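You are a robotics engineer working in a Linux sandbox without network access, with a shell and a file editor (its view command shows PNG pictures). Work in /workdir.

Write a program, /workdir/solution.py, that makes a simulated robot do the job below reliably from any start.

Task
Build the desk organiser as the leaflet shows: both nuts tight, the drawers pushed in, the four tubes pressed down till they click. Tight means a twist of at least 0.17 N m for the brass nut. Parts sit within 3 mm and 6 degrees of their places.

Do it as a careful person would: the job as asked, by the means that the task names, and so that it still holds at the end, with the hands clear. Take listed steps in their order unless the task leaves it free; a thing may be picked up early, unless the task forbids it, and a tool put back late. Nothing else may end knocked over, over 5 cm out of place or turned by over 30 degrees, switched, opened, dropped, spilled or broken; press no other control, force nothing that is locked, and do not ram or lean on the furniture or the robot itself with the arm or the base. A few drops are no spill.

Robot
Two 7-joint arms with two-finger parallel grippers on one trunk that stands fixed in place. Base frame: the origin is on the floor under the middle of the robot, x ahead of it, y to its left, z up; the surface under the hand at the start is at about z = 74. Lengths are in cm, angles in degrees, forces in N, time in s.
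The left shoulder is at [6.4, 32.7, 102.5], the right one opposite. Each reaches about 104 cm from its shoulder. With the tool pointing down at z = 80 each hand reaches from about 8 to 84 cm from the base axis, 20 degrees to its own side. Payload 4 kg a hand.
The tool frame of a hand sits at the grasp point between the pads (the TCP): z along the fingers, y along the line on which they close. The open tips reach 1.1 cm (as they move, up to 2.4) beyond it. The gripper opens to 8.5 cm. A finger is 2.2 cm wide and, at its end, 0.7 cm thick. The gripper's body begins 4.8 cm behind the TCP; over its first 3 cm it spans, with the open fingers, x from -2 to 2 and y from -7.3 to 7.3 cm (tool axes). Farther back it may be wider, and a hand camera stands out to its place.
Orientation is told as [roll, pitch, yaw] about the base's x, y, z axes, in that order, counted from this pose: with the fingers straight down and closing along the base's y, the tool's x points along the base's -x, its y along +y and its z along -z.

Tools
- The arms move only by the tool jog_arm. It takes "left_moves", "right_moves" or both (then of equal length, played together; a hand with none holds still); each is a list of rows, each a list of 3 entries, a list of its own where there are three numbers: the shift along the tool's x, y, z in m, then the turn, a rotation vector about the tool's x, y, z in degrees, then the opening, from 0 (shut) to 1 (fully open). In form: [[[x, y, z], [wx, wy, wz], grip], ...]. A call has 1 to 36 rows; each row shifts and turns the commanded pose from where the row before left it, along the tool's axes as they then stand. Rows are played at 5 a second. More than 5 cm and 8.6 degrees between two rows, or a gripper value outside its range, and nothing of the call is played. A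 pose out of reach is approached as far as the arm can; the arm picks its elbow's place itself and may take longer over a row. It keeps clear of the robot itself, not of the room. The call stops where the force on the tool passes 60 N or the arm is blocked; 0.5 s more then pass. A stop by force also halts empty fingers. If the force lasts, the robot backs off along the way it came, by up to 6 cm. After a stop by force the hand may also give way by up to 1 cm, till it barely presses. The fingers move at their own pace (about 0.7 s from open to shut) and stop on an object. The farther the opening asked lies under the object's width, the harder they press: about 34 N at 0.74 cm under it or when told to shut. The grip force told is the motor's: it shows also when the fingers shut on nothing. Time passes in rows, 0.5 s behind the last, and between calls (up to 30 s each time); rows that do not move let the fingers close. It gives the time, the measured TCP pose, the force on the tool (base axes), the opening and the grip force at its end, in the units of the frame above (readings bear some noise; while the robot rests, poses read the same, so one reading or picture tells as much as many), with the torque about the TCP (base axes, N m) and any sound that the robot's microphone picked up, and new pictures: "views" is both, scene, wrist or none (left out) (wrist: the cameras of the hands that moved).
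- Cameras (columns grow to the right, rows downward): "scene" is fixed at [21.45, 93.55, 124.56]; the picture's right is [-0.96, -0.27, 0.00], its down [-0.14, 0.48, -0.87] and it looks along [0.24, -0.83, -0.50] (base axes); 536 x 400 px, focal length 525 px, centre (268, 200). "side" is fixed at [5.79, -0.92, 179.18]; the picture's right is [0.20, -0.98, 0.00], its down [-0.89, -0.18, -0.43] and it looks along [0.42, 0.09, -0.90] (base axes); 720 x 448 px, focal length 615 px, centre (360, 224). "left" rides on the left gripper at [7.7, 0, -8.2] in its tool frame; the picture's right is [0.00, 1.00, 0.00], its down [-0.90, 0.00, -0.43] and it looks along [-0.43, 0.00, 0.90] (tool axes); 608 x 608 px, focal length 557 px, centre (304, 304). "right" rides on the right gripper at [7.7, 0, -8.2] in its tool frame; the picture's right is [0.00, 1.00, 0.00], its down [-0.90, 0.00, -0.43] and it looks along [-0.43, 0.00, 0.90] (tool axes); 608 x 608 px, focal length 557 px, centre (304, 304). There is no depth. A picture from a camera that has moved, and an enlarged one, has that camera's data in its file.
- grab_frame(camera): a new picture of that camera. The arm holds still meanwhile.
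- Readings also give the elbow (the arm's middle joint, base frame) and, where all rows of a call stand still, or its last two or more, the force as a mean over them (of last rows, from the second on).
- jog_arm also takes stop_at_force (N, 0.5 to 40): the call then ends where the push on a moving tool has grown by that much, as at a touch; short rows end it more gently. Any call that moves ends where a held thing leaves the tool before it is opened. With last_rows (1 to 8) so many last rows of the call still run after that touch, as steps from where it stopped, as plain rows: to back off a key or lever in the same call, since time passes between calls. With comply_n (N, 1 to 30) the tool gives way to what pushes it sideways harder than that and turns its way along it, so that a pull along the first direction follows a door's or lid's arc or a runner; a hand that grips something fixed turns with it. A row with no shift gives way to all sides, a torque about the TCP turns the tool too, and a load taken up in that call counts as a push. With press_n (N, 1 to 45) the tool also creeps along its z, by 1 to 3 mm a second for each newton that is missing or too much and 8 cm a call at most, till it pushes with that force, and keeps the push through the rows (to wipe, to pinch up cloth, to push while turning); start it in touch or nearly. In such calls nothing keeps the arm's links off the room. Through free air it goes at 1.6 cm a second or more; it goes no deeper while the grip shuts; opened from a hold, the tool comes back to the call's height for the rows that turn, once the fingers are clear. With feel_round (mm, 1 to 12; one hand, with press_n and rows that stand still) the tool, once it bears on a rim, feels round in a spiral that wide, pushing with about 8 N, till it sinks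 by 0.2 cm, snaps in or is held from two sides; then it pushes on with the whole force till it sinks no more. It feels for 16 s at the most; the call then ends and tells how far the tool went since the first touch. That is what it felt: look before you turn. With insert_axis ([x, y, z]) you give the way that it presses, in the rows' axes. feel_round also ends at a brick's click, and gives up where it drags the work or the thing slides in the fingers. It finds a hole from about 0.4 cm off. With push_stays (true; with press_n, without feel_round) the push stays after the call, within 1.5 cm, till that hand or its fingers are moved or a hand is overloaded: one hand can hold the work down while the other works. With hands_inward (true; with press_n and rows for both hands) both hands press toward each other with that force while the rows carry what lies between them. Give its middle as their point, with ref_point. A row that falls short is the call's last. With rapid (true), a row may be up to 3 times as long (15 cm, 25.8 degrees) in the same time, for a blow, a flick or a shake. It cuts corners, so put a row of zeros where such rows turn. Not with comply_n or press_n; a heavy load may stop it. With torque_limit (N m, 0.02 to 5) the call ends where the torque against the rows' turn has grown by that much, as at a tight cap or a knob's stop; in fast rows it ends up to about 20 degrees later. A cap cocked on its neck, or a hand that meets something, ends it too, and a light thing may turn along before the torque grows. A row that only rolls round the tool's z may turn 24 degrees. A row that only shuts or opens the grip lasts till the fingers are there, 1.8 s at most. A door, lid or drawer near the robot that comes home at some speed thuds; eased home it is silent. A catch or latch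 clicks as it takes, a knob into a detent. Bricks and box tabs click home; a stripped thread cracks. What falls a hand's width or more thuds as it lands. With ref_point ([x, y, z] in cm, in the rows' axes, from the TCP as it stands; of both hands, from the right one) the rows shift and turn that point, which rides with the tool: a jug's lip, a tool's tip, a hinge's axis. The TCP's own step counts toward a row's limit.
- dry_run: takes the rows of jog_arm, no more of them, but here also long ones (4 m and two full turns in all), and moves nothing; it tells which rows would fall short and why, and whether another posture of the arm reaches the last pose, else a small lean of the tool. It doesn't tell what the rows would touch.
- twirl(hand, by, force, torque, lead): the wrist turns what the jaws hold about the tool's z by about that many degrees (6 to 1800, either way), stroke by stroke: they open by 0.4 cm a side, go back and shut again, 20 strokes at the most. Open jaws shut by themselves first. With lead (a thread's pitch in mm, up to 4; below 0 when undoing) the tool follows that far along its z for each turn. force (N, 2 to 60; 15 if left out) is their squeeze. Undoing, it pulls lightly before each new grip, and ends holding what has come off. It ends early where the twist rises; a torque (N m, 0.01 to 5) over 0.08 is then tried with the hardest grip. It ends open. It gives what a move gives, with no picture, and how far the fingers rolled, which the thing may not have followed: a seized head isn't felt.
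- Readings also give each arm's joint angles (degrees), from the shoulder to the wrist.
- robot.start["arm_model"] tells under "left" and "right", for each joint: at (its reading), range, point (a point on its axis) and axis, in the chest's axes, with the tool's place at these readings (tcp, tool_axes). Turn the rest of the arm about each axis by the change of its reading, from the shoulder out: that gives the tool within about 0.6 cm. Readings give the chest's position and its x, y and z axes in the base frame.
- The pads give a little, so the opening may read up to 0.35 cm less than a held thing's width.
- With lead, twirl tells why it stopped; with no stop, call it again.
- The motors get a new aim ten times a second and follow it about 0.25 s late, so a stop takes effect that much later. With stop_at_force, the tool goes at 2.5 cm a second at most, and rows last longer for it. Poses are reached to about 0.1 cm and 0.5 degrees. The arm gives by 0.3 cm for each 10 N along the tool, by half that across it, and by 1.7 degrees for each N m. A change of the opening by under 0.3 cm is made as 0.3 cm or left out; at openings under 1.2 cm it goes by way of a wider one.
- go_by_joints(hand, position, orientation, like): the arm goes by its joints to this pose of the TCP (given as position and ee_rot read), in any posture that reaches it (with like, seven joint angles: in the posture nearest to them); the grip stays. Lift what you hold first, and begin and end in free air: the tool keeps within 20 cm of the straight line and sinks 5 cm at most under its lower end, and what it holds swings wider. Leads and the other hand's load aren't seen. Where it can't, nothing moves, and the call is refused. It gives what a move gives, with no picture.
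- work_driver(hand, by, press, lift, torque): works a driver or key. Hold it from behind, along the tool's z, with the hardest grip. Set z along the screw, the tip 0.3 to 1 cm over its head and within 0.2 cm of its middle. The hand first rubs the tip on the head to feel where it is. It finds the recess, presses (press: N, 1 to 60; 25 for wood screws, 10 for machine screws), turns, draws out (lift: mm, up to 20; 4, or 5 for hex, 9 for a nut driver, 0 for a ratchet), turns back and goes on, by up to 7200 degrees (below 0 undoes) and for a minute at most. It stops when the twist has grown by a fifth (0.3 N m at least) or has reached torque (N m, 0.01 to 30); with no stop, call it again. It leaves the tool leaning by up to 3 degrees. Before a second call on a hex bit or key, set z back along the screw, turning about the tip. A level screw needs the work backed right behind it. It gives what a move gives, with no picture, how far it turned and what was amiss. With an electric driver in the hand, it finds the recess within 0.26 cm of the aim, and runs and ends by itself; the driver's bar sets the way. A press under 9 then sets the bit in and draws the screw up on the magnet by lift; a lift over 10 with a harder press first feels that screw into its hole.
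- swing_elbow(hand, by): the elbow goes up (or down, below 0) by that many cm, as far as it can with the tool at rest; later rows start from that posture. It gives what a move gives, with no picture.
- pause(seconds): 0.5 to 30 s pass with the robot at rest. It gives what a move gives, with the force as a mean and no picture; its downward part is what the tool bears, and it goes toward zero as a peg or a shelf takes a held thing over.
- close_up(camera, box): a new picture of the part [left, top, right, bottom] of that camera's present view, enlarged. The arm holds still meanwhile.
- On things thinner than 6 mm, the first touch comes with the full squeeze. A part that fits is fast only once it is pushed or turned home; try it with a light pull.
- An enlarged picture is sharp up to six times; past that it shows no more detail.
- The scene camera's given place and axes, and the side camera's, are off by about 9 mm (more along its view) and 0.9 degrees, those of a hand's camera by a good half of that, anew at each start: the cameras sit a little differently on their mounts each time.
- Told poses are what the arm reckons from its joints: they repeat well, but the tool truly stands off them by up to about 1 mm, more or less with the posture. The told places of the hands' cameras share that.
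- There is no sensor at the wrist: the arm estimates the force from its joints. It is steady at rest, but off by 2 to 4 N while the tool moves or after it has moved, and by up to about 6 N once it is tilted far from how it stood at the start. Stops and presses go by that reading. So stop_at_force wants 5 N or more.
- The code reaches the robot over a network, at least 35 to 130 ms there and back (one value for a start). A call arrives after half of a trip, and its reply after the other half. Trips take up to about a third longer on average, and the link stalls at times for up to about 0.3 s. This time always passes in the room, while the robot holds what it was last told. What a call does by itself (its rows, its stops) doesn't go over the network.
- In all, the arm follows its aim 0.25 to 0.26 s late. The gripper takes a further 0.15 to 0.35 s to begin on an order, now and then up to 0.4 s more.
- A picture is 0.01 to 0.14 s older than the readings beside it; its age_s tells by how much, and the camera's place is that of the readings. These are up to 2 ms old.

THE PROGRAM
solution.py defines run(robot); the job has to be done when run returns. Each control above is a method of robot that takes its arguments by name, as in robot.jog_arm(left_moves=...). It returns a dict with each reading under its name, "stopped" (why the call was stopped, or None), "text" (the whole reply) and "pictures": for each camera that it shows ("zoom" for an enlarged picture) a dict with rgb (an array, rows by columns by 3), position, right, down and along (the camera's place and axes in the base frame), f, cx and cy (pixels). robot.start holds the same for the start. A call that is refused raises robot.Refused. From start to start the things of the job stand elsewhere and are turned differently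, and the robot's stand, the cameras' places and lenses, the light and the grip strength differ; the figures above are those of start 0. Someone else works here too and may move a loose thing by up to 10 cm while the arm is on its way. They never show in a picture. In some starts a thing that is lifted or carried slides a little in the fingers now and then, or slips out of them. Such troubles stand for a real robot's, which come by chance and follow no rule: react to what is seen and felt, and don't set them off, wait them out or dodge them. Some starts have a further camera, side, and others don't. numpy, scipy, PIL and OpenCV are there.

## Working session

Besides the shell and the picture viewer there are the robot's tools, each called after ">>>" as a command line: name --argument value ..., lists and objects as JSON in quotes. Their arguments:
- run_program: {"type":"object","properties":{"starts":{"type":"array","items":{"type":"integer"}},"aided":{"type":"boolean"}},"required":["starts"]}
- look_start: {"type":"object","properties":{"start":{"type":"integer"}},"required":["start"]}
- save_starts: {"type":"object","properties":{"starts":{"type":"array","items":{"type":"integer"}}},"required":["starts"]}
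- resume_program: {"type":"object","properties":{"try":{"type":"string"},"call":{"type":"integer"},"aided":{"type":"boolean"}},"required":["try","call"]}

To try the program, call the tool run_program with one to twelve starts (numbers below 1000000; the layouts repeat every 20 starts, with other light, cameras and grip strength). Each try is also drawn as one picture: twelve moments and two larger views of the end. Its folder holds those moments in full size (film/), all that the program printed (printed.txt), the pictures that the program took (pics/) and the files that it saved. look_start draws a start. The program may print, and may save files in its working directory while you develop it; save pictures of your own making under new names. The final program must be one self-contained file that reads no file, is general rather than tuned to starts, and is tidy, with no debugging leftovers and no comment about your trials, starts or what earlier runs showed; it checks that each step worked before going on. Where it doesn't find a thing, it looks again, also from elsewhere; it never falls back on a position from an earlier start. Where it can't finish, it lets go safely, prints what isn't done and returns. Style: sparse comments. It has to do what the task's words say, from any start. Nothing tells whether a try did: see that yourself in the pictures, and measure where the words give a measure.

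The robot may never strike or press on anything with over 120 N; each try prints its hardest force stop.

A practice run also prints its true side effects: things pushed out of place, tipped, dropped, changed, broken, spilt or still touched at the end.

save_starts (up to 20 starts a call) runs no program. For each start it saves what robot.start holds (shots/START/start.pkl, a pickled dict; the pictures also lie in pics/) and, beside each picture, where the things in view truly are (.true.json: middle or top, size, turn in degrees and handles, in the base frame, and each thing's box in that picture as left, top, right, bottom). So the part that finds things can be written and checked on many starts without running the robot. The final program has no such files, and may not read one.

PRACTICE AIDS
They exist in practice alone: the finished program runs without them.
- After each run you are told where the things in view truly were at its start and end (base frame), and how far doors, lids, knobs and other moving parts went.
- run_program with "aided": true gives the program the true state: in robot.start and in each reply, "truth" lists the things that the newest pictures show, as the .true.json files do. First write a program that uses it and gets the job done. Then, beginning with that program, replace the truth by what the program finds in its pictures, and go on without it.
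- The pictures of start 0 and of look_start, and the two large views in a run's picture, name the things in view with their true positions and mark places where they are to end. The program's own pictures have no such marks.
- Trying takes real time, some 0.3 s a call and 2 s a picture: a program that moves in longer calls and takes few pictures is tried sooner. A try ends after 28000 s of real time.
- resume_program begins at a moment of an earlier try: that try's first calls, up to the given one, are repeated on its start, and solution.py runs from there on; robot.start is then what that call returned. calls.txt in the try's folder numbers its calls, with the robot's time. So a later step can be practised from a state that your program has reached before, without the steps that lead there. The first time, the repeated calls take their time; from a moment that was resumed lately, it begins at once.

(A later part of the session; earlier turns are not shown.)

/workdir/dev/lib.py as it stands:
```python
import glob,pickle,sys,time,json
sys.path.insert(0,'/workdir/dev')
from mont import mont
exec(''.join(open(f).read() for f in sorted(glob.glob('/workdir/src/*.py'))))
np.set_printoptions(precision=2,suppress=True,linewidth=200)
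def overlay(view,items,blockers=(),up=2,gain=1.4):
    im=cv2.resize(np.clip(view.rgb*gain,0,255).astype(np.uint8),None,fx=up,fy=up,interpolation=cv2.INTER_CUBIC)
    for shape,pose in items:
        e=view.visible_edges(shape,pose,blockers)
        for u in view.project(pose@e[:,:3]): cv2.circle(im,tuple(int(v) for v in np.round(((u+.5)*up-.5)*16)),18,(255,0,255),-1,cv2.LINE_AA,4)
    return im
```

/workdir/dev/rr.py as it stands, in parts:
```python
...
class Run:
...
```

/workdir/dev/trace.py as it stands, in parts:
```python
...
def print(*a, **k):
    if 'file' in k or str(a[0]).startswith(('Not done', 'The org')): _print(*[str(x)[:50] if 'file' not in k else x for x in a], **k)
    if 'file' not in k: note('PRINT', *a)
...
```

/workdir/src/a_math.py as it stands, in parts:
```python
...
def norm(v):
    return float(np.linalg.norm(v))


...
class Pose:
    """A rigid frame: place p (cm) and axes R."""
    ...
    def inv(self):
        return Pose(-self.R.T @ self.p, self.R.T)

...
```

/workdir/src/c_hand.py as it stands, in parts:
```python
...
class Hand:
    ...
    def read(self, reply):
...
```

View /workdir/tmp/a.png

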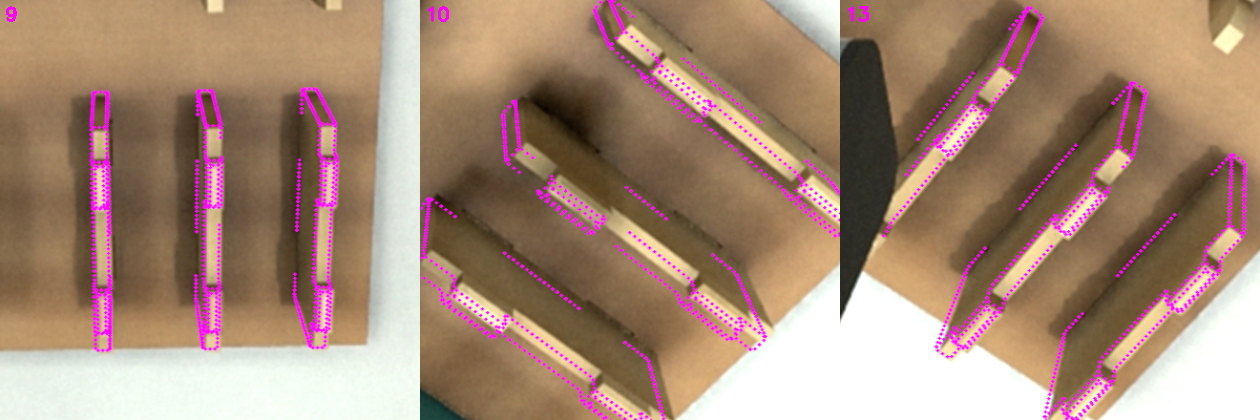

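```bash
cd /workdir && grep -B3 -A2 " look 10 " runs/024_start1009/log.txt | sed -E 's/ +/ /g' | cut -c1-200; ls runs/024_start1009/pics | head -5; ls runs/024_start1009/pics | wc -l;  python - <<'EOF'
import json,glob,pickle,numpy as np,re
exec(open('dev/rr.py').read())
for run in sorted(glob.glob('runs/02[234]*')):
    R=Run(run); fs=sorted(glob.glob(run+'/pics/*.json')); fs=[f for f in fs if not f.endswith('true.json') and not f.split('/')[-1].startswith('000')]
    if len(fs)!=len(R.t['views']): print(run,len(fs),len(R.t['views'])); continue
    D=[]
    for f,v in zip(fs,R.t['views']):
        j=json.load(open(f)); t=Pose(*v['tool']); D.append(t.inv@np.array(j['position']))
    D=np.array(D); d=np.linalg.norm(D-np.median(D,0),axis=1); print(run[-4:],np.median(D,0),[(i,round(x,2)) for i,x in enumerate(d) if x>0.06])
print(j)
EOF
```

```text
[96 c46 cpu11] look 9 left [ 33.03 29.08 109.09] y179.7 t170.0
[104 c48 cpu11] jog_a l 36 [ 37.91 35.06 100.04] [ -0.1 5.7 -82.1] F [0. 0. 1.1] w 8.53 0.0 q [-120 -45 -72 109 -38 85 -42] 
[106 c49 cpu11] jog_a l 6 [38.45 35.75 99.01] [ -0.2 5.1 -50.3] F [ 0.1 -0.9 -1.2] w 8.53 0.1 q 
[106 c50 cpu11] look 10 left [38.45 35.75 99.01] y129.7 t175.0
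[109 c52 cpu11] jog_a l 9 [ 26.03 56.05 106.06] [ 0.1 0.1 -50.4] F [ 0.6 0. -1.3] w 8.53 0.0 q [-159 -28 -74 102 -27 86 -41] 
[113 c53 cpu11] jog_a r 13 [ 40.02 -26.02 107.96] [ -0.1 -0.1 -54.9] F [-0.9 -0.9 0. ] w 8.53 0.1 q [-24 8 -41 94 5 80 108] 
000_left.json
000_left.png
000_right.json
000_right.png
000_scene.json
116
t127 [ 7.64  0.01 -8.11] [(2, np.float64(0.11)), (3, np.float64(0.08)), (5, np.float64(0.11)), (6, np.float64(0.09)), (7, np.float64(0.12)), (8, np.float64(0.11)), (9, np.float64(0.1)), (10, np.float64(0.07)), (11, np.float64(0.11)), (12, np.float64(0.13)), (16, np.float64(0.09)), (17, np.float64(0.08)), (18, np.float64(0.06)), (20, np.float64(0.07)), (21, np.float64(0.07)), (22, np.float64(0.08)), (23, np.float64(0.09)), (25, np.float64(0.11)), (26, np.float64(0.13)), (27, np.float64(0.14)), (28, np.float64(0.13)), (29, np.float64(0.08)), (30, np.float64(0.11)), (32, np.float64(0.11)), (34, np.float64(0.07)), (35, np.float64(0.12)), (36, np.float64(0.13)), (37, np.float64(0.14)), (38, np.float64(0.12)), (39, np.float64(0.09)), (40, np.float64(0.11)), (41, np.float64(0.1)), (42, np.float64(0.08)), (43, np.float64(0.12)), (44, np.float64(0.09)), (45, np.float64(0.08)), (46, np.float64(0.14)), (52, np.float64(0.13)), (53, np.float64(0.13)), (54, np.float64(0.09)), (60, np.float64(0.12)), (61, np.float64(0.13)), (62, np.float64(0.14)), (63, np.float64(0.14)), (64, np.float64(0.15)), (65, np.float64(0.13)), (66, np.float64(0.14)), (67, np.float64(0.12)), (68, np.float64(0.12)), (69, np.float64(0.09)), (70, np.float64(0.13)), (71, np.float64(0.11)), (72, np.float64(0.09)), (74, np.float64(0.1)), (75, np.float64(0.09)), (76, np.float64(0.11)), (77, np.float64(0.13)), (78, np.float64(0.12)), (79, np.float64(0.07)), (80, np.float64(0.09)), (81, np.float64(0.14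)), (82, np.float64(0.12)), (83, np.float64(0.13)), (84, np.float64(0.1)), (85, np.float64(0.09)), (86, np.float64(0.07)), (87, np.float64(0.07)), (89, np.float64(0.09)), (90, np.float64(0.1)), (94, np.float64(0.08)), (95, np.float64(0.06)), (96, np.float64(0.07)), (101, np.float64(0.06)), (103, np.float64(0.07)), (104, np.float64(0.1)), (105, np.float64(0.09)), (106, np.float64(0.09)), (107, np.float64(0.13))]
t130 [ 7.66  0.03 -8.21] [(0, np.float64(0.12)), (1, np.float64(0.13)), (2, np.float64(0.13)), (3, np.float64(0.09)), (4, np.float64(0.13)), (5, np.float64(0.1)), (6, np.float64(0.11)), (7, np.float64(0.13)), (8, np.float64(0.12)), (9, np.float64(0.15)), (14, np.float64(0.13)), (15, np.float64(0.13)), (18, np.float64(0.14)), (19, np.float64(0.16)), (20, np.float64(0.14)), (21, np.float64(0.16)), (22, np.float64(0.14)), (23, np.float64(0.12)), (24, np.float64(0.14)), (25, np.float64(0.14)), (26, np.float64(0.12)), (27, np.float64(0.12)), (28, np.float64(0.14)), (29, np.float64(0.13)), (32, np.float64(0.06)), (46, np.float64(0.06)), (51, np.float64(0.09)), (52, np.float64(0.12)), (53, np.float64(0.12)), (54, np.float64(0.13)), (55, np.float64(0.13)), (56, np.float64(0.13)), (60, np.float64(0.18)), (61, np.float64(0.19)), (62, np.float64(0.18)), (63, np.float64(0.19)), (64, np.float64(0.19)), (70, np.float64(0.07)), (71, np.float64(0.06)), (75, np.float64(0.14)), (76, np.float64(0.13)), (77, np.float64(0.14)), (78, np.float64(0.14)), (80, np.float64(0.14)), (88, np.float64(0.06)), (102, np.float64(0.07))]
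t132 [ 7.67  0.08 -8.09] [(2, np.float64(0.09)), (4, np.float64(0.13)), (5, np.float64(0.16)), (6, np.float64(0.18)), (7, np.float64(0.14)), (8, np.float64(0.17)), (10, np.float64(0.09)), (11, np.float64(0.14)), (12, np.float64(0.15)), (15, np.float64(0.07)), (16, np.float64(0.06)), (20, np.float64(0.15)), (23, np.float64(0.07)), (24, np.float64(0.09)), (26, np.float64(0.08)), (27, np.float64(0.07)), (29, np.float64(0.07)), (30, np.float64(0.14)), (32, np.float64(0.09)), (36, np.float64(0.15)), (38, np.float64(0.08)), (42, np.float64(0.12)), (43, np.float64(0.1)), (44, np.float64(0.06)), (45, np.float64(0.17)), (46, np.float64(0.17)), (49, np.float64(0.09)), (51, np.float64(0.18)), (52, np.float64(0.17)), (53, np.float64(0.08)), (54, np.float64(0.08)), (55, np.float64(0.15)), (56, np.float64(0.15)), (57, np.float64(0.09)), (59, np.float64(0.18)), (60, np.float64(0.22)), (61, np.float64(0.07)), (63, np.float64(0.14)), (64, np.float64(0.2)), (65, np.float64(0.07)), (69, np.float64(0.15)), (70, np.float64(0.17)), (71, np.float64(0.16)), (72, np.float64(0.16)), (73, np.float64(0.09)), (75, np.float64(0.18)), (76, np.float64(0.16)), (77, np.float64(0.1)), (81, np.float64(0.17)), (82, np.float64(0.17)), (83, np.float64(0.18)), (84, np.float64(0.14)), (85, np.float64(0.07)), (86, np.float64(0.08)), (87, np.float64(0.23)), (88, np.float64(0.08)), (89, np.float64(0.13)), (90, np.float64(0.17)), (91, np.float64(0.15)), (92, np.float64(0.16)), (93, np.float64(0.1)), (94, np.float64(0.07)), (95, np.float64(0.08)), (96, np.float64(0.11)), (98, np.float64(0.14))]
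t133 [ 7.68  0.01 -8.2 ] [(0, np.float64(0.13)), (1, np.float64(0.11)), (2, np.float64(0.1)), (3, np.float64(0.12)), (4, np.float64(0.12)), (9, np.float64(0.12)), (10, np.float64(0.13)), (17, np.float64(0.1)), (18, np.float64(0.08)), (19, np.float64(0.12)), (20, np.float64(0.09)), (21, np.float64(0.12)), (22, np.float64(0.1)), (23, np.float64(0.13)), (24, np.float64(0.13)), (28, np.float64(0.07)), (36, np.float64(0.06)), (45, np.float64(0.11)), (46, np.float64(0.09)), (52, np.float64(0.1)), (60, np.float64(0.12)), (61, np.float64(0.14)), (64, np.float64(0.07)), (65, np.float64(0.07)), (66, np.float64(0.08)), (67, np.float64(0.08)), (68, np.float64(0.08)), (77, np.float64(0.06)), (78, np.float64(0.11)), (79, np.float64(0.11)), (80, np.float64(0.14)), (81, np.float64(0.06)), (83, np.float64(0.08)), (84, np.float64(0.07)), (85, np.float64(0.06)), (90, np.float64(0.13)), (91, np.float64(0.11)), (92, np.float64(0.15)), (93, np.float64(0.11)), (95, np.float64(0.11)), (105, np.float64(0.11)), (106, np.float64(0.11)), (107, np.float64(0.1)), (108, np.float64(0.11)), (110, np.float64(0.13)), (114, np.float64(0.07)), (117, np.float64(0.07)), (120, np.float64(0.07))]
t144 [ 7.62 -0.05 -8.1 ] [(2, np.float64(0.1)), (5, np.float64(0.17)), (6, np.float64(0.18)), (7, np.float64(0.15)), (8, np.float64(0.13)), (9, np.float64(0.06)), (11, np.float64(0.15)), (12, np.float64(0.17)), (16, np.float64(0.08)), (29, np.float64(0.07)), (33, np.float64(0.15)), (38, np.float64(0.08)), (44, np.float64(0.18)), (53, np.float64(0.12)), (54, np.float64(0.12)), (55, np.float64(0.12)), (56, np.float64(0.12)), (57, np.float64(0.12)), (58, np.float64(0.07)), (59, np.float64(0.15)), (60, np.float64(0.15)), (61, np.float64(0.19)), (62, np.float64(0.17)), (63, np.float64(0.13)), (64, np.float64(0.14)), (65, np.float64(0.14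)), (66, np.float64(0.09)), (67, np.float64(0.1)), (68, np.float64(0.11)), (69, np.float64(0.11)), (70, np.float64(0.11)), (71, np.float64(0.17)), (72, np.float64(0.14)), (73, np.float64(0.14)), (74, np.float64(0.13)), (75, np.float64(0.11)), (76, np.float64(0.15)), (77, np.float64(0.14)), (78, np.float64(0.14)), (79, np.float64(0.08)), (80, np.float64(0.09)), (83, np.float64(0.08)), (84, np.float64(0.08)), (86, np.float64(0.07)), (87, np.float64(0.06)), (88, np.float64(0.1)), (94, np.float64(0.1)), (101, np.float64(0.13)), (102, np.float64(0.08)), (103, np.float64(0.15)), (104, np.float64(0.13))]
t146 [ 7.68 -0.03 -8.13] [(3, np.float64(0.06)), (4, np.float64(0.06)), (5, np.float64(0.12)), (6, np.float64(0.09)), (7, np.float64(0.09)), (8, np.float64(0.12)), (11, np.float64(0.12)), (12, np.float64(0.12)), (19, np.float64(0.11)), (20, np.float64(0.15)), (22, np.float64(0.08)), (24, np.float64(0.11)), (26, np.float64(0.08)), (28, np.float64(0.09)), (30, np.float64(0.1)), (35, np.float64(0.11)), (37, np.float64(0.08)), (38, np.float64(0.06)), (41, np.float64(0.11))]
t157 [ 7.65 -0.03 -8.1 ] [(2, np.float64(0.09)), (3, np.float64(0.08)), (4, np.float64(0.07)), (5, np.float64(0.14)), (6, np.float64(0.1)), (7, np.float64(0.15)), (8, np.float64(0.13)), (10, np.float64(0.07)), (11, np.float64(0.12)), (12, np.float64(0.12)), (24, np.float64(0.13)), (25, np.float64(0.08)), (26, np.float64(0.11)), (27, np.float64(0.15)), (28, np.float64(0.13)), (29, np.float64(0.13)), (30, np.float64(0.12)), (31, np.float64(0.13)), (32, np.float64(0.12)), (33, np.float64(0.1)), (34, np.float64(0.1)), (35, np.float64(0.15)), (36, np.float64(0.08)), (37, np.float64(0.13)), (42, np.float64(0.09)), (44, np.float64(0.1)), (47, np.float64(0.07)), (49, np.float64(0.06)), (51, np.float64(0.1)), (52, np.float64(0.07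)), (53, np.float64(0.06)), (56, np.float64(0.08)), (59, np.float64(0.12)), (60, np.float64(0.13)), (62, np.float64(0.09)), (63, np.float64(0.06)), (65, np.float64(0.07)), (66, np.float64(0.06)), (67, np.float64(0.07)), (68, np.float64(0.07)), (73, np.float64(0.07)), (76, np.float64(0.06))]
t158 [ 7.68  0.05 -8.14] [(1, np.float64(0.07)), (2, np.float64(0.07)), (4, np.float64(0.08)), (5, np.float64(0.08)), (6, np.float64(0.07)), (7, np.float64(0.1)), (8, np.float64(0.09)), (9, np.float64(0.07)), (10, np.float64(0.09)), (11, np.float64(0.1)), (12, np.float64(0.08)), (17, np.float64(0.06)), (18, np.float64(0.09)), (20, np.float64(0.09)), (22, np.float64(0.09)), (23, np.float64(0.09)), (25, np.float64(0.09)), (26, np.float64(0.09)), (27, np.float64(0.08)), (28, np.float64(0.08)), (29, np.float64(0.09)), (30, np.float64(0.08)), (31, np.float64(0.07)), (32, np.float64(0.08)), (33, np.float64(0.07)), (34, np.float64(0.16)), (35, np.float64(0.09)), (37, np.float64(0.06)), (39, np.float64(0.08)), (40, np.float64(0.09)), (41, np.float64(0.09)), (42, np.float64(0.07)), (45, np.float64(0.07)), (46, np.float64(0.09)), (47, np.float64(0.06)), (48, np.float64(0.07)), (49, np.float64(0.08)), (50, np.float64(0.11)), (51, np.float64(0.12)), (52, np.float64(0.09)), (53, np.float64(0.09)), (54, np.float64(0.09)), (55, np.float64(0.09)), (56, np.float64(0.09)), (58, np.float64(0.07)), (59, np.float64(0.08)), (60, np.float64(0.08)), (61, np.float64(0.1)), (62, np.float64(0.11)), (63, np.float64(0.1)), (64, np.float64(0.09)), (65, np.float64(0.08)), (66, np.float64(0.08)), (67, np.float64(0.08)), (69, np.float64(0.09)), (70, np.float64(0.1)), (71, np.float64(0.1)), (72, np.float64(0.07)), (73, np.float64(0.07)), (74, np.float64(0.09)), (75, np.float64(0.12)), (76, np.float64(0.13)), (77, np.float64(0.1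)), (78, np.float64(0.09)), (79, np.float64(0.09)), (80, np.float64(0.08)), (81, np.float64(0.09)), (82, np.float64(0.1)), (83, np.float64(0.09)), (84, np.float64(0.07)), (85, np.float64(0.08)), (86, np.float64(0.11)), (87, np.float64(0.1)), (88, np.float64(0.1)), (89, np.float64(0.06)), (92, np.float64(0.07)), (95, np.float64(0.07)), (97, np.float64(0.08)), (98, np.float64(0.08)), (101, np.float64(0.08)), (102, np.float64(0.11)), (103, np.float64(0.1)), (104, np.float64(0.09)), (105, np.float64(0.08))]
1000 [ 7.64 -0.03 -8.11] [(2, np.float64(0.06)), (3, np.float64(0.07)), (4, np.float64(0.07)), (5, np.float64(0.09)), (6, np.float64(0.08)), (7, np.float64(0.12)), (8, np.float64(0.13)), (11, np.float64(0.12)), (12, np.float64(0.13)), (20, np.float64(0.09)), (21, np.float64(0.1)), (22, np.float64(0.07)), (24, np.float64(0.11)), (25, np.float64(0.15)), (26, np.float64(0.12)), (27, np.float64(0.11)), (28, np.float64(0.1)), (29, np.float64(0.12)), (33, np.float64(0.1)), (36, np.float64(0.08)), (37, np.float64(0.06)), (40, np.float64(0.08)), (41, np.float64(0.08)), (45, np.float64(0.13)), (48, np.float64(0.1)), (49, np.float64(0.09)), (50, np.float64(0.12)), (51, np.float64(0.12)), (52, np.float64(0.14)), (53, np.float64(0.08)), (54, np.float64(0.09)), (55, np.float64(0.12)), (56, np.float64(0.13)), (57, np.float64(0.07)), (58, np.float64(0.07)), (59, np.float64(0.15)), (60, np.float64(0.12)), (61, np.float64(0.13)), (62, np.float64(0.09)), (63, np.float64(0.11)), (64, np.float64(0.07)), (65, np.float64(0.12)), (66, np.float64(0.11)), (67, np.float64(0.11)), (68, np.float64(0.12)), (69, np.float64(0.12)), (70, np.float64(0.13)), (71, np.float64(0.09)), (72, np.float64(0.07)), (73, np.float64(0.08)), (76, np.float64(0.07)), (77, np.float64(0.08)), (78, np.float64(0.1)), (81, np.float64(0.06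)), (82, np.float64(0.07)), (83, np.float64(0.07)), (84, np.float64(0.07)), (85, np.float64(0.07)), (87, np.float64(0.11)), (88, np.float64(0.13)), (89, np.float64(0.13)), (90, np.float64(0.13)), (91, np.float64(0.11)), (92, np.float64(0.12)), (93, np.float64(0.09)), (94, np.float64(0.07)), (95, np.float64(0.08)), (96, np.float64(0.07)), (97, np.float64(0.07)), (98, np.float64(0.08)), (99, np.float64(0.13)), (100, np.float64(0.11)), (101, np.float64(0.1)), (102, np.float64(0.14)), (103, np.float64(0.14)), (104, np.float64(0.09)), (105, np.float64(0.11)), (106, np.float64(0.13)), (107, np.float64(0.13)), (108, np.float64(0.06)), (109, np.float64(0.09)), (110, np.float64(0.1)), (112, np.float64(0.08)), (113, np.float64(0.06)), (116, np.float64(0.1)), (117, np.float64(0.09)), (119, np.float64(0.08)), (120, np.float64(0.12)), (121, np.float64(0.11)), (122, np.float64(0.06)), (123, np.float64(0.07)), (125, np.float64(0.08)), (126, np.float64(0.14)), (131, np.float64(0.08)), (132, np.float64(0.07)), (133, np.float64(0.06)), (135, np.float64(0.09)), (136, np.float64(0.1)), (137, np.float64(0.07)), (138, np.float64(0.1)), (139, np.float64(0.13)), (140, np.float64(0.14)), (141, np.float64(0.12)), (142, np.float64(0.1)), (143, np.float64(0.1)), (146, np.float64(0.08)), (151, np.float64(0.12)), (153, np.float64(0.12)), (155, np.float64(0.12)), (157, np.float64(0.08)), (159, np.float64(0.14)), (160, np.float64(0.14)), (162, np.float64(0.06)), (163, np.float64(0.11)), (164, np.float64(0.08)), (165, np.float64(0.09)), (166, np.float64(0.11)), (167, np.float64(0.1))]
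1001 [ 7.75  0.02 -8.11] [(2, np.float64(0.09)), (4, np.float64(0.06)), (5, np.float64(0.14)), (6, np.float64(0.09)), (7, np.float64(0.09)), (8, np.float64(0.14)), (11, np.float64(0.1)), (12, np.float64(0.11)), (18, np.float64(0.12)), (22, np.float64(0.06)), (24, np.float64(0.13)), (26, np.float64(0.12)), (28, np.float64(0.12)), (33, np.float64(0.13)), (35, np.float64(0.16)), (37, np.float64(0.15)), (39, np.float64(0.12)), (40, np.float64(0.08)), (44, np.float64(0.13))]
1003 [ 7.69  0.04 -8.14] [(0, np.float64(0.06)), (1, np.float64(0.07)), (2, np.float64(0.07)), (4, np.float64(0.09)), (5, np.float64(0.13)), (7, np.float64(0.1)), (8, np.float64(0.1)), (9, np.float64(0.08)), (11, np.float64(0.08)), (12, np.float64(0.07)), (15, np.float64(0.07)), (17, np.float64(0.07)), (20, np.float64(0.08)), (21, np.float64(0.07)), (24, np.float64(0.09)), (25, np.float64(0.08)), (26, np.float64(0.08)), (27, np.float64(0.09)), (28, np.float64(0.11)), (30, np.float64(0.11)), (31, np.float64(0.11)), (32, np.float64(0.09)), (33, np.float64(0.08)), (34, np.float64(0.09)), (35, np.float64(0.07)), (37, np.float64(0.06)), (38, np.float64(0.11)), (41, np.float64(0.07)), (42, np.float64(0.09)), (43, np.float64(0.06)), (44, np.float64(0.15)), (45, np.float64(0.1)), (46, np.float64(0.08)), (47, np.float64(0.09)), (49, np.float64(0.09)), (51, np.float64(0.1)), (52, np.float64(0.09)), (58, np.float64(0.08)), (59, np.float64(0.07)), (60, np.float64(0.09)), (67, np.float64(0.11)), (68, np.float64(0.1)), (69, np.float64(0.06)), (71, np.float64(0.07)), (72, np.float64(0.19)), (73, np.float64(0.09)), (74, np.float64(0.1)), (75, np.float64(0.09)), (76, np.float64(0.08)), (77, np.float64(0.07)), (79, np.float64(0.09)), (80, np.float64(0.09)), (81, np.float64(0.1)), (82, np.float64(0.08)), (83, np.float64(0.08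)), (84, np.float64(0.09)), (85, np.float64(0.08)), (86, np.float64(0.12)), (87, np.float64(0.06)), (88, np.float64(0.07)), (89, np.float64(0.15)), (90, np.float64(0.09)), (92, np.float64(0.08)), (94, np.float64(0.06)), (96, np.float64(0.09)), (97, np.float64(0.08)), (99, np.float64(0.06)), (100, np.float64(0.09)), (102, np.float64(0.06)), (103, np.float64(0.09)), (104, np.float64(0.08)), (105, np.float64(0.08)), (107, np.float64(0.07))]
1017 [ 7.69  0.07 -8.09] [(0, np.float64(0.07)), (2, np.float64(0.09)), (4, np.float64(0.09)), (5, np.float64(0.16)), (6, np.float64(0.17)), (7, np.float64(0.12)), (8, np.float64(0.16)), (11, np.float64(0.17)), (12, np.float64(0.17)), (20, np.float64(0.06)), (24, np.float64(0.15)), (26, np.float64(0.14)), (27, np.float64(0.18)), (28, np.float64(0.14)), (29, np.float64(0.12)), (30, np.float64(0.15)), (31, np.float64(0.16)), (32, np.float64(0.08)), (33, np.float64(0.08)), (34, np.float64(0.19)), (35, np.float64(0.14)), (36, np.float64(0.16)), (37, np.float64(0.15)), (38, np.float64(0.16)), (39, np.float64(0.12)), (41, np.float64(0.07)), (43, np.float64(0.09)), (44, np.float64(0.14)), (45, np.float64(0.13)), (47, np.float64(0.08))]
1002 [ 7.63  0.02 -8.11] [(2, np.float64(0.07)), (5, np.float64(0.11)), (6, np.float64(0.1)), (7, np.float64(0.12)), (8, np.float64(0.13)), (11, np.float64(0.14)), (12, np.float64(0.1)), (15, np.float64(0.13)), (16, np.float64(0.1)), (18, np.float64(0.08)), (19, np.float64(0.09)), (22, np.float64(0.12)), (23, np.float64(0.11)), (24, np.float64(0.07)), (25, np.float64(0.13)), (26, np.float64(0.11)), (27, np.float64(0.09)), (31, np.float64(0.07))]
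1006 [ 7.61 -0.01 -8.1 ] [(0, np.float64(0.08)), (1, np.float64(0.07)), (2, np.float64(0.1)), (3, np.float64(0.08)), (4, np.float64(0.09)), (5, np.float64(0.14)), (6, np.float64(0.14)), (7, np.float64(0.16)), (8, np.float64(0.17)), (9, np.float64(0.06)), (10, np.float64(0.08)), (11, np.float64(0.15)), (12, np.float64(0.15)), (14, np.float64(0.07)), (17, np.float64(0.15)), (21, np.float64(0.07)), (22, np.float64(0.08)), (23, np.float64(0.07)), (25, np.float64(0.18)), (26, np.float64(0.14)), (27, np.float64(0.08)), (28, np.float64(0.1)), (29, np.float64(0.1)), (30, np.float64(0.17)), (31, np.float64(0.15)), (32, np.float64(0.12)), (33, np.float64(0.14)), (34, np.float64(0.11)), (35, np.float64(0.15)), (36, np.float64(0.13)), (37, np.float64(0.13)), (38, np.float64(0.15)), (39, np.float64(0.14)), (40, np.float64(0.14)), (41, np.float64(0.16)), (42, np.float64(0.08)), (43, np.float64(0.08)), (44, np.float64(0.09)), (45, np.float64(0.08)), (46, np.float64(0.11)), (47, np.float64(0.09)), (48, np.float64(0.07)), (49, np.float64(0.06)), (50, np.float64(0.09)), (51, np.float64(0.11)), (52, np.float64(0.13)), (53, np.float64(0.15)), (54, np.float64(0.15)), (55, np.float64(0.08)), (56, np.float64(0.06)), (57, np.float64(0.06)), (58, np.float64(0.19)), (59, np.float64(0.07)), (60, np.float64(0.07)), (61, np.float64(0.1)), (62, np.float64(0.09)), (63, np.float64(0.16)), (64, np.float64(0.14)), (65, np.float64(0.08)), (66, np.float64(0.11)), (67, np.float64(0.07)), (68, np.float64(0.07)), (69, np.float64(0.12))]
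1009 [ 7.62  0.02 -8.1 ] [(1, np.float64(0.06)), (2, np.float64(0.11)), (3, np.float64(0.07)), (4, np.float64(0.08)), (5, np.float64(0.14)), (6, np.float64(0.14)), (7, np.float64(0.15)), (8, np.float64(0.15)), (9, np.float64(0.06)), (10, np.float64(0.08)), (11, np.float64(0.14)), (12, np.float64(0.14)), (13, np.float64(0.09)), (14, np.float64(0.15)), (15, np.float64(0.17)), (16, np.float64(0.14)), (17, np.float64(0.14)), (18, np.float64(0.17)), (19, np.float64(0.15)), (20, np.float64(0.15)), (23, np.float64(0.16)), (24, np.float64(0.13)), (26, np.float64(0.1)), (28, np.float64(0.12)), (29, np.float64(0.06)), (33, np.float64(0.1)), (36, np.float64(0.06)), (37, np.float64(0.08)), (38, np.float64(0.13)), (39, np.float64(0.09)), (40, np.float64(0.07)), (41, np.float64(0.07)), (42, np.float64(0.07)), (43, np.float64(0.1)), (45, np.float64(0.07)), (46, np.float64(0.09)), (47, np.float64(0.08)), (49, np.float64(0.15)), (50, np.float64(0.15)), (51, np.float64(0.1)), (52, np.float64(0.12)), (53, np.float64(0.13))]
1012 [ 7.68  0.06 -8.1 ] [(0, np.float64(0.08)), (1, np.float64(0.07)), (2, np.float64(0.1)), (4, np.float64(0.09)), (5, np.float64(0.14)), (6, np.float64(0.14)), (7, np.float64(0.11)), (8, np.float64(0.14)), (10, np.float64(0.09)), (11, np.float64(0.14)), (12, np.float64(0.13)), (13, np.float64(0.06)), (15, np.float64(0.06)), (16, np.float64(0.07)), (18, np.float64(0.11)), (19, np.float64(0.09)), (20, np.float64(0.08)), (21, np.float64(0.06)), (22, np.float64(0.07)), (23, np.float64(0.13)), (27, np.float64(0.09)), (29, np.float64(0.15)), (30, np.float64(0.14)), (31, np.float64(0.06)), (32, np.float64(0.08)), (34, np.float64(0.08)), (35, np.float64(0.08)), (36, np.float64(0.1)), (38, np.float64(0.15)), (39, np.float64(0.11)), (40, np.float64(0.13)), (41, np.float64(0.13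)), (42, np.float64(0.14)), (43, np.float64(0.17)), (44, np.float64(0.23)), (46, np.float64(0.07)), (48, np.float64(0.16)), (49, np.float64(0.08)), (51, np.float64(0.09)), (53, np.float64(0.07)), (54, np.float64(0.07)), (55, np.float64(0.09)), (57, np.float64(0.12)), (58, np.float64(0.19)), (59, np.float64(0.13)), (60, np.float64(0.07)), (61, np.float64(0.07)), (63, np.float64(0.16)), (69, np.float64(0.08)), (71, np.float64(0.09)), (72, np.float64(0.07)), (73, np.float64(0.1)), (76, np.float64(0.13)), (85, np.float64(0.07)), (86, np.float64(0.13)), (87, np.float64(0.15)), (88, np.float64(0.15)), (89, np.float64(0.15)), (90, np.float64(0.15)), (92, np.float64(0.13)), (93, np.float64(0.13)), (94, np.float64(0.14)), (95, np.float64(0.15)), (96, np.float64(0.15)), (97, np.float64(0.14)), (98, np.float64(0.15)), (99, np.float64(0.13)), (100, np.float64(0.12)), (101, np.float64(0.16)), (102, np.float64(0.13)), (103, np.float64(0.13)), (104, np.float64(0.16)), (105, np.float64(0.13)), (106, np.float64(0.15)), (107, np.float64(0.15)), (108, np.float64(0.13)), (109, np.float64(0.14)), (110, np.float64(0.16)), (111, np.float64(0.13)), (112, np.float64(0.15)), (113, np.float64(0.18)), (114, np.float64(0.15)), (115, np.float64(0.11)), (116, np.float64(0.12)), (117, np.float64(0.12)), (119, np.float64(0.14)), (120, np.float64(0.09)), (121, np.float64(0.16)), (122, np.float64(0.12)), (123, np.float64(0.13)), (124, np.float64(0.15)), (125, np.float64(0.11)), (126, np.float64(0.13)), (127, np.float64(0.17)), (128, np.float64(0.11)), (129, np.float64(0.1)), (130, np.float64(0.17)), (131, np.float64(0.09)), (132, np.float64(0.13)), (133, np.float64(0.15)), (134, np.float64(0.16)), (135, np.float64(0.18)), (140, np.float64(0.06)), (141, np.float64(0.06)), (142, np.float64(0.08)), (143, np.float64(0.08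)), (144, np.float64(0.13)), (145, np.float64(0.09)), (146, np.float64(0.06)), (147, np.float64(0.07)), (148, np.float64(0.09)), (149, np.float64(0.06)), (150, np.float64(0.08)), (154, np.float64(0.08)), (156, np.float64(0.08)), (159, np.float64(0.07)), (161, np.float64(0.12)), (163, np.float64(0.07)), (165, np.float64(0.13)), (166, np.float64(0.14))]
1037 [ 7.7  -0.05 -8.1 ] [(1, np.float64(0.07)), (2, np.float64(0.08)), (3, np.float64(0.07)), (4, np.float64(0.07)), (5, np.float64(0.15)), (6, np.float64(0.16)), (7, np.float64(0.14)), (8, np.float64(0.17)), (9, np.float64(0.07)), (11, np.float64(0.14)), (12, np.float64(0.13)), (14, np.float64(0.09)), (15, np.float64(0.08)), (16, np.float64(0.09)), (17, np.float64(0.06)), (18, np.float64(0.07)), (22, np.float64(0.06)), (24, np.float64(0.07)), (25, np.float64(0.06)), (26, np.float64(0.08)), (27, np.float64(0.1)), (28, np.float64(0.11)), (29, np.float64(0.11)), (30, np.float64(0.11)), (31, np.float64(0.16)), (32, np.float64(0.18)), (33, np.float64(0.12)), (34, np.float64(0.12)), (35, np.float64(0.07)), (36, np.float64(0.14)), (37, np.float64(0.12)), (38, np.float64(0.12)), (39, np.float64(0.16)), (40, np.float64(0.14)), (41, np.float64(0.11)), (42, np.float64(0.14)), (44, np.float64(0.07)), (46, np.float64(0.08)), (47, np.float64(0.1)), (48, np.float64(0.09)), (49, np.float64(0.11)), (50, np.float64(0.09)), (51, np.float64(0.14)), (52, np.float64(0.11)), (53, np.float64(0.07)), (54, np.float64(0.08)), (55, np.float64(0.06)), (57, np.float64(0.07)), (58, np.float64(0.1)), (59, np.float64(0.1)), (60, np.float64(0.09)), (61, np.float64(0.12)), (62, np.float64(0.09)), (63, np.float64(0.07)), (64, np.float64(0.08)), (67, np.float64(0.1)), (68, np.float64(0.15)), (69, np.float64(0.07)), (73, np.float64(0.08)), (75, np.float64(0.13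)), (76, np.float64(0.12)), (77, np.float64(0.08)), (78, np.float64(0.07)), (79, np.float64(0.07)), (80, np.float64(0.07)), (86, np.float64(0.14)), (87, np.float64(0.16)), (88, np.float64(0.15)), (89, np.float64(0.13)), (90, np.float64(0.13)), (91, np.float64(0.13)), (92, np.float64(0.12)), (93, np.float64(0.17)), (94, np.float64(0.11)), (95, np.float64(0.08)), (96, np.float64(0.15)), (97, np.float64(0.16)), (98, np.float64(0.16)), (99, np.float64(0.16)), (100, np.float64(0.16)), (101, np.float64(0.06)), (102, np.float64(0.14)), (103, np.float64(0.16)), (104, np.float64(0.14)), (105, np.float64(0.13)), (106, np.float64(0.15)), (107, np.float64(0.12)), (108, np.float64(0.12)), (109, np.float64(0.15)), (110, np.float64(0.16)), (111, np.float64(0.14)), (112, np.float64(0.15)), (113, np.float64(0.14)), (114, np.float64(0.06)), (115, np.float64(0.08)), (116, np.float64(0.07)), (117, np.float64(0.09)), (118, np.float64(0.15)), (119, np.float64(0.11)), (120, np.float64(0.15)), (121, np.float64(0.11)), (122, np.float64(0.1)), (123, np.float64(0.11)), (124, np.float64(0.13)), (125, np.float64(0.13)), (126, np.float64(0.13)), (127, np.float64(0.11)), (128, np.float64(0.15)), (129, np.float64(0.15)), (130, np.float64(0.14)), (131, np.float64(0.11)), (132, np.float64(0.13)), (133, np.float64(0.1)), (135, np.float64(0.13)), (136, np.float64(0.07)), (137, np.float64(0.07)), (140, np.float64(0.07)), (142, np.float64(0.06)), (143, np.float64(0.06)), (145, np.float64(0.09)), (146, np.float64(0.15)), (147, np.float64(0.15)), (148, np.float64(0.12)), (149, np.float64(0.08)), (150, np.float64(0.07)), (151, np.float64(0.09)), (152, np.float64(0.08)), (153, np.float64(0.08)), (154, np.float64(0.08)), (155, np.float64(0.13)), (156, np.float64(0.12)), (158, np.float64(0.08)), (159, np.float64(0.11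)), (160, np.float64(0.14)), (161, np.float64(0.14))]
{'position': [39.53, 4.67, 107.03], 'right': [0.8196, 0.5729, 0.0002], 'down': [0.517, -0.7398, 0.4305], 'along': [0.2468, -0.3527, -0.9027], 'f': 557.3, 'cx': 304.0, 'cy': 304.0, 'age_s': 0.095}
```

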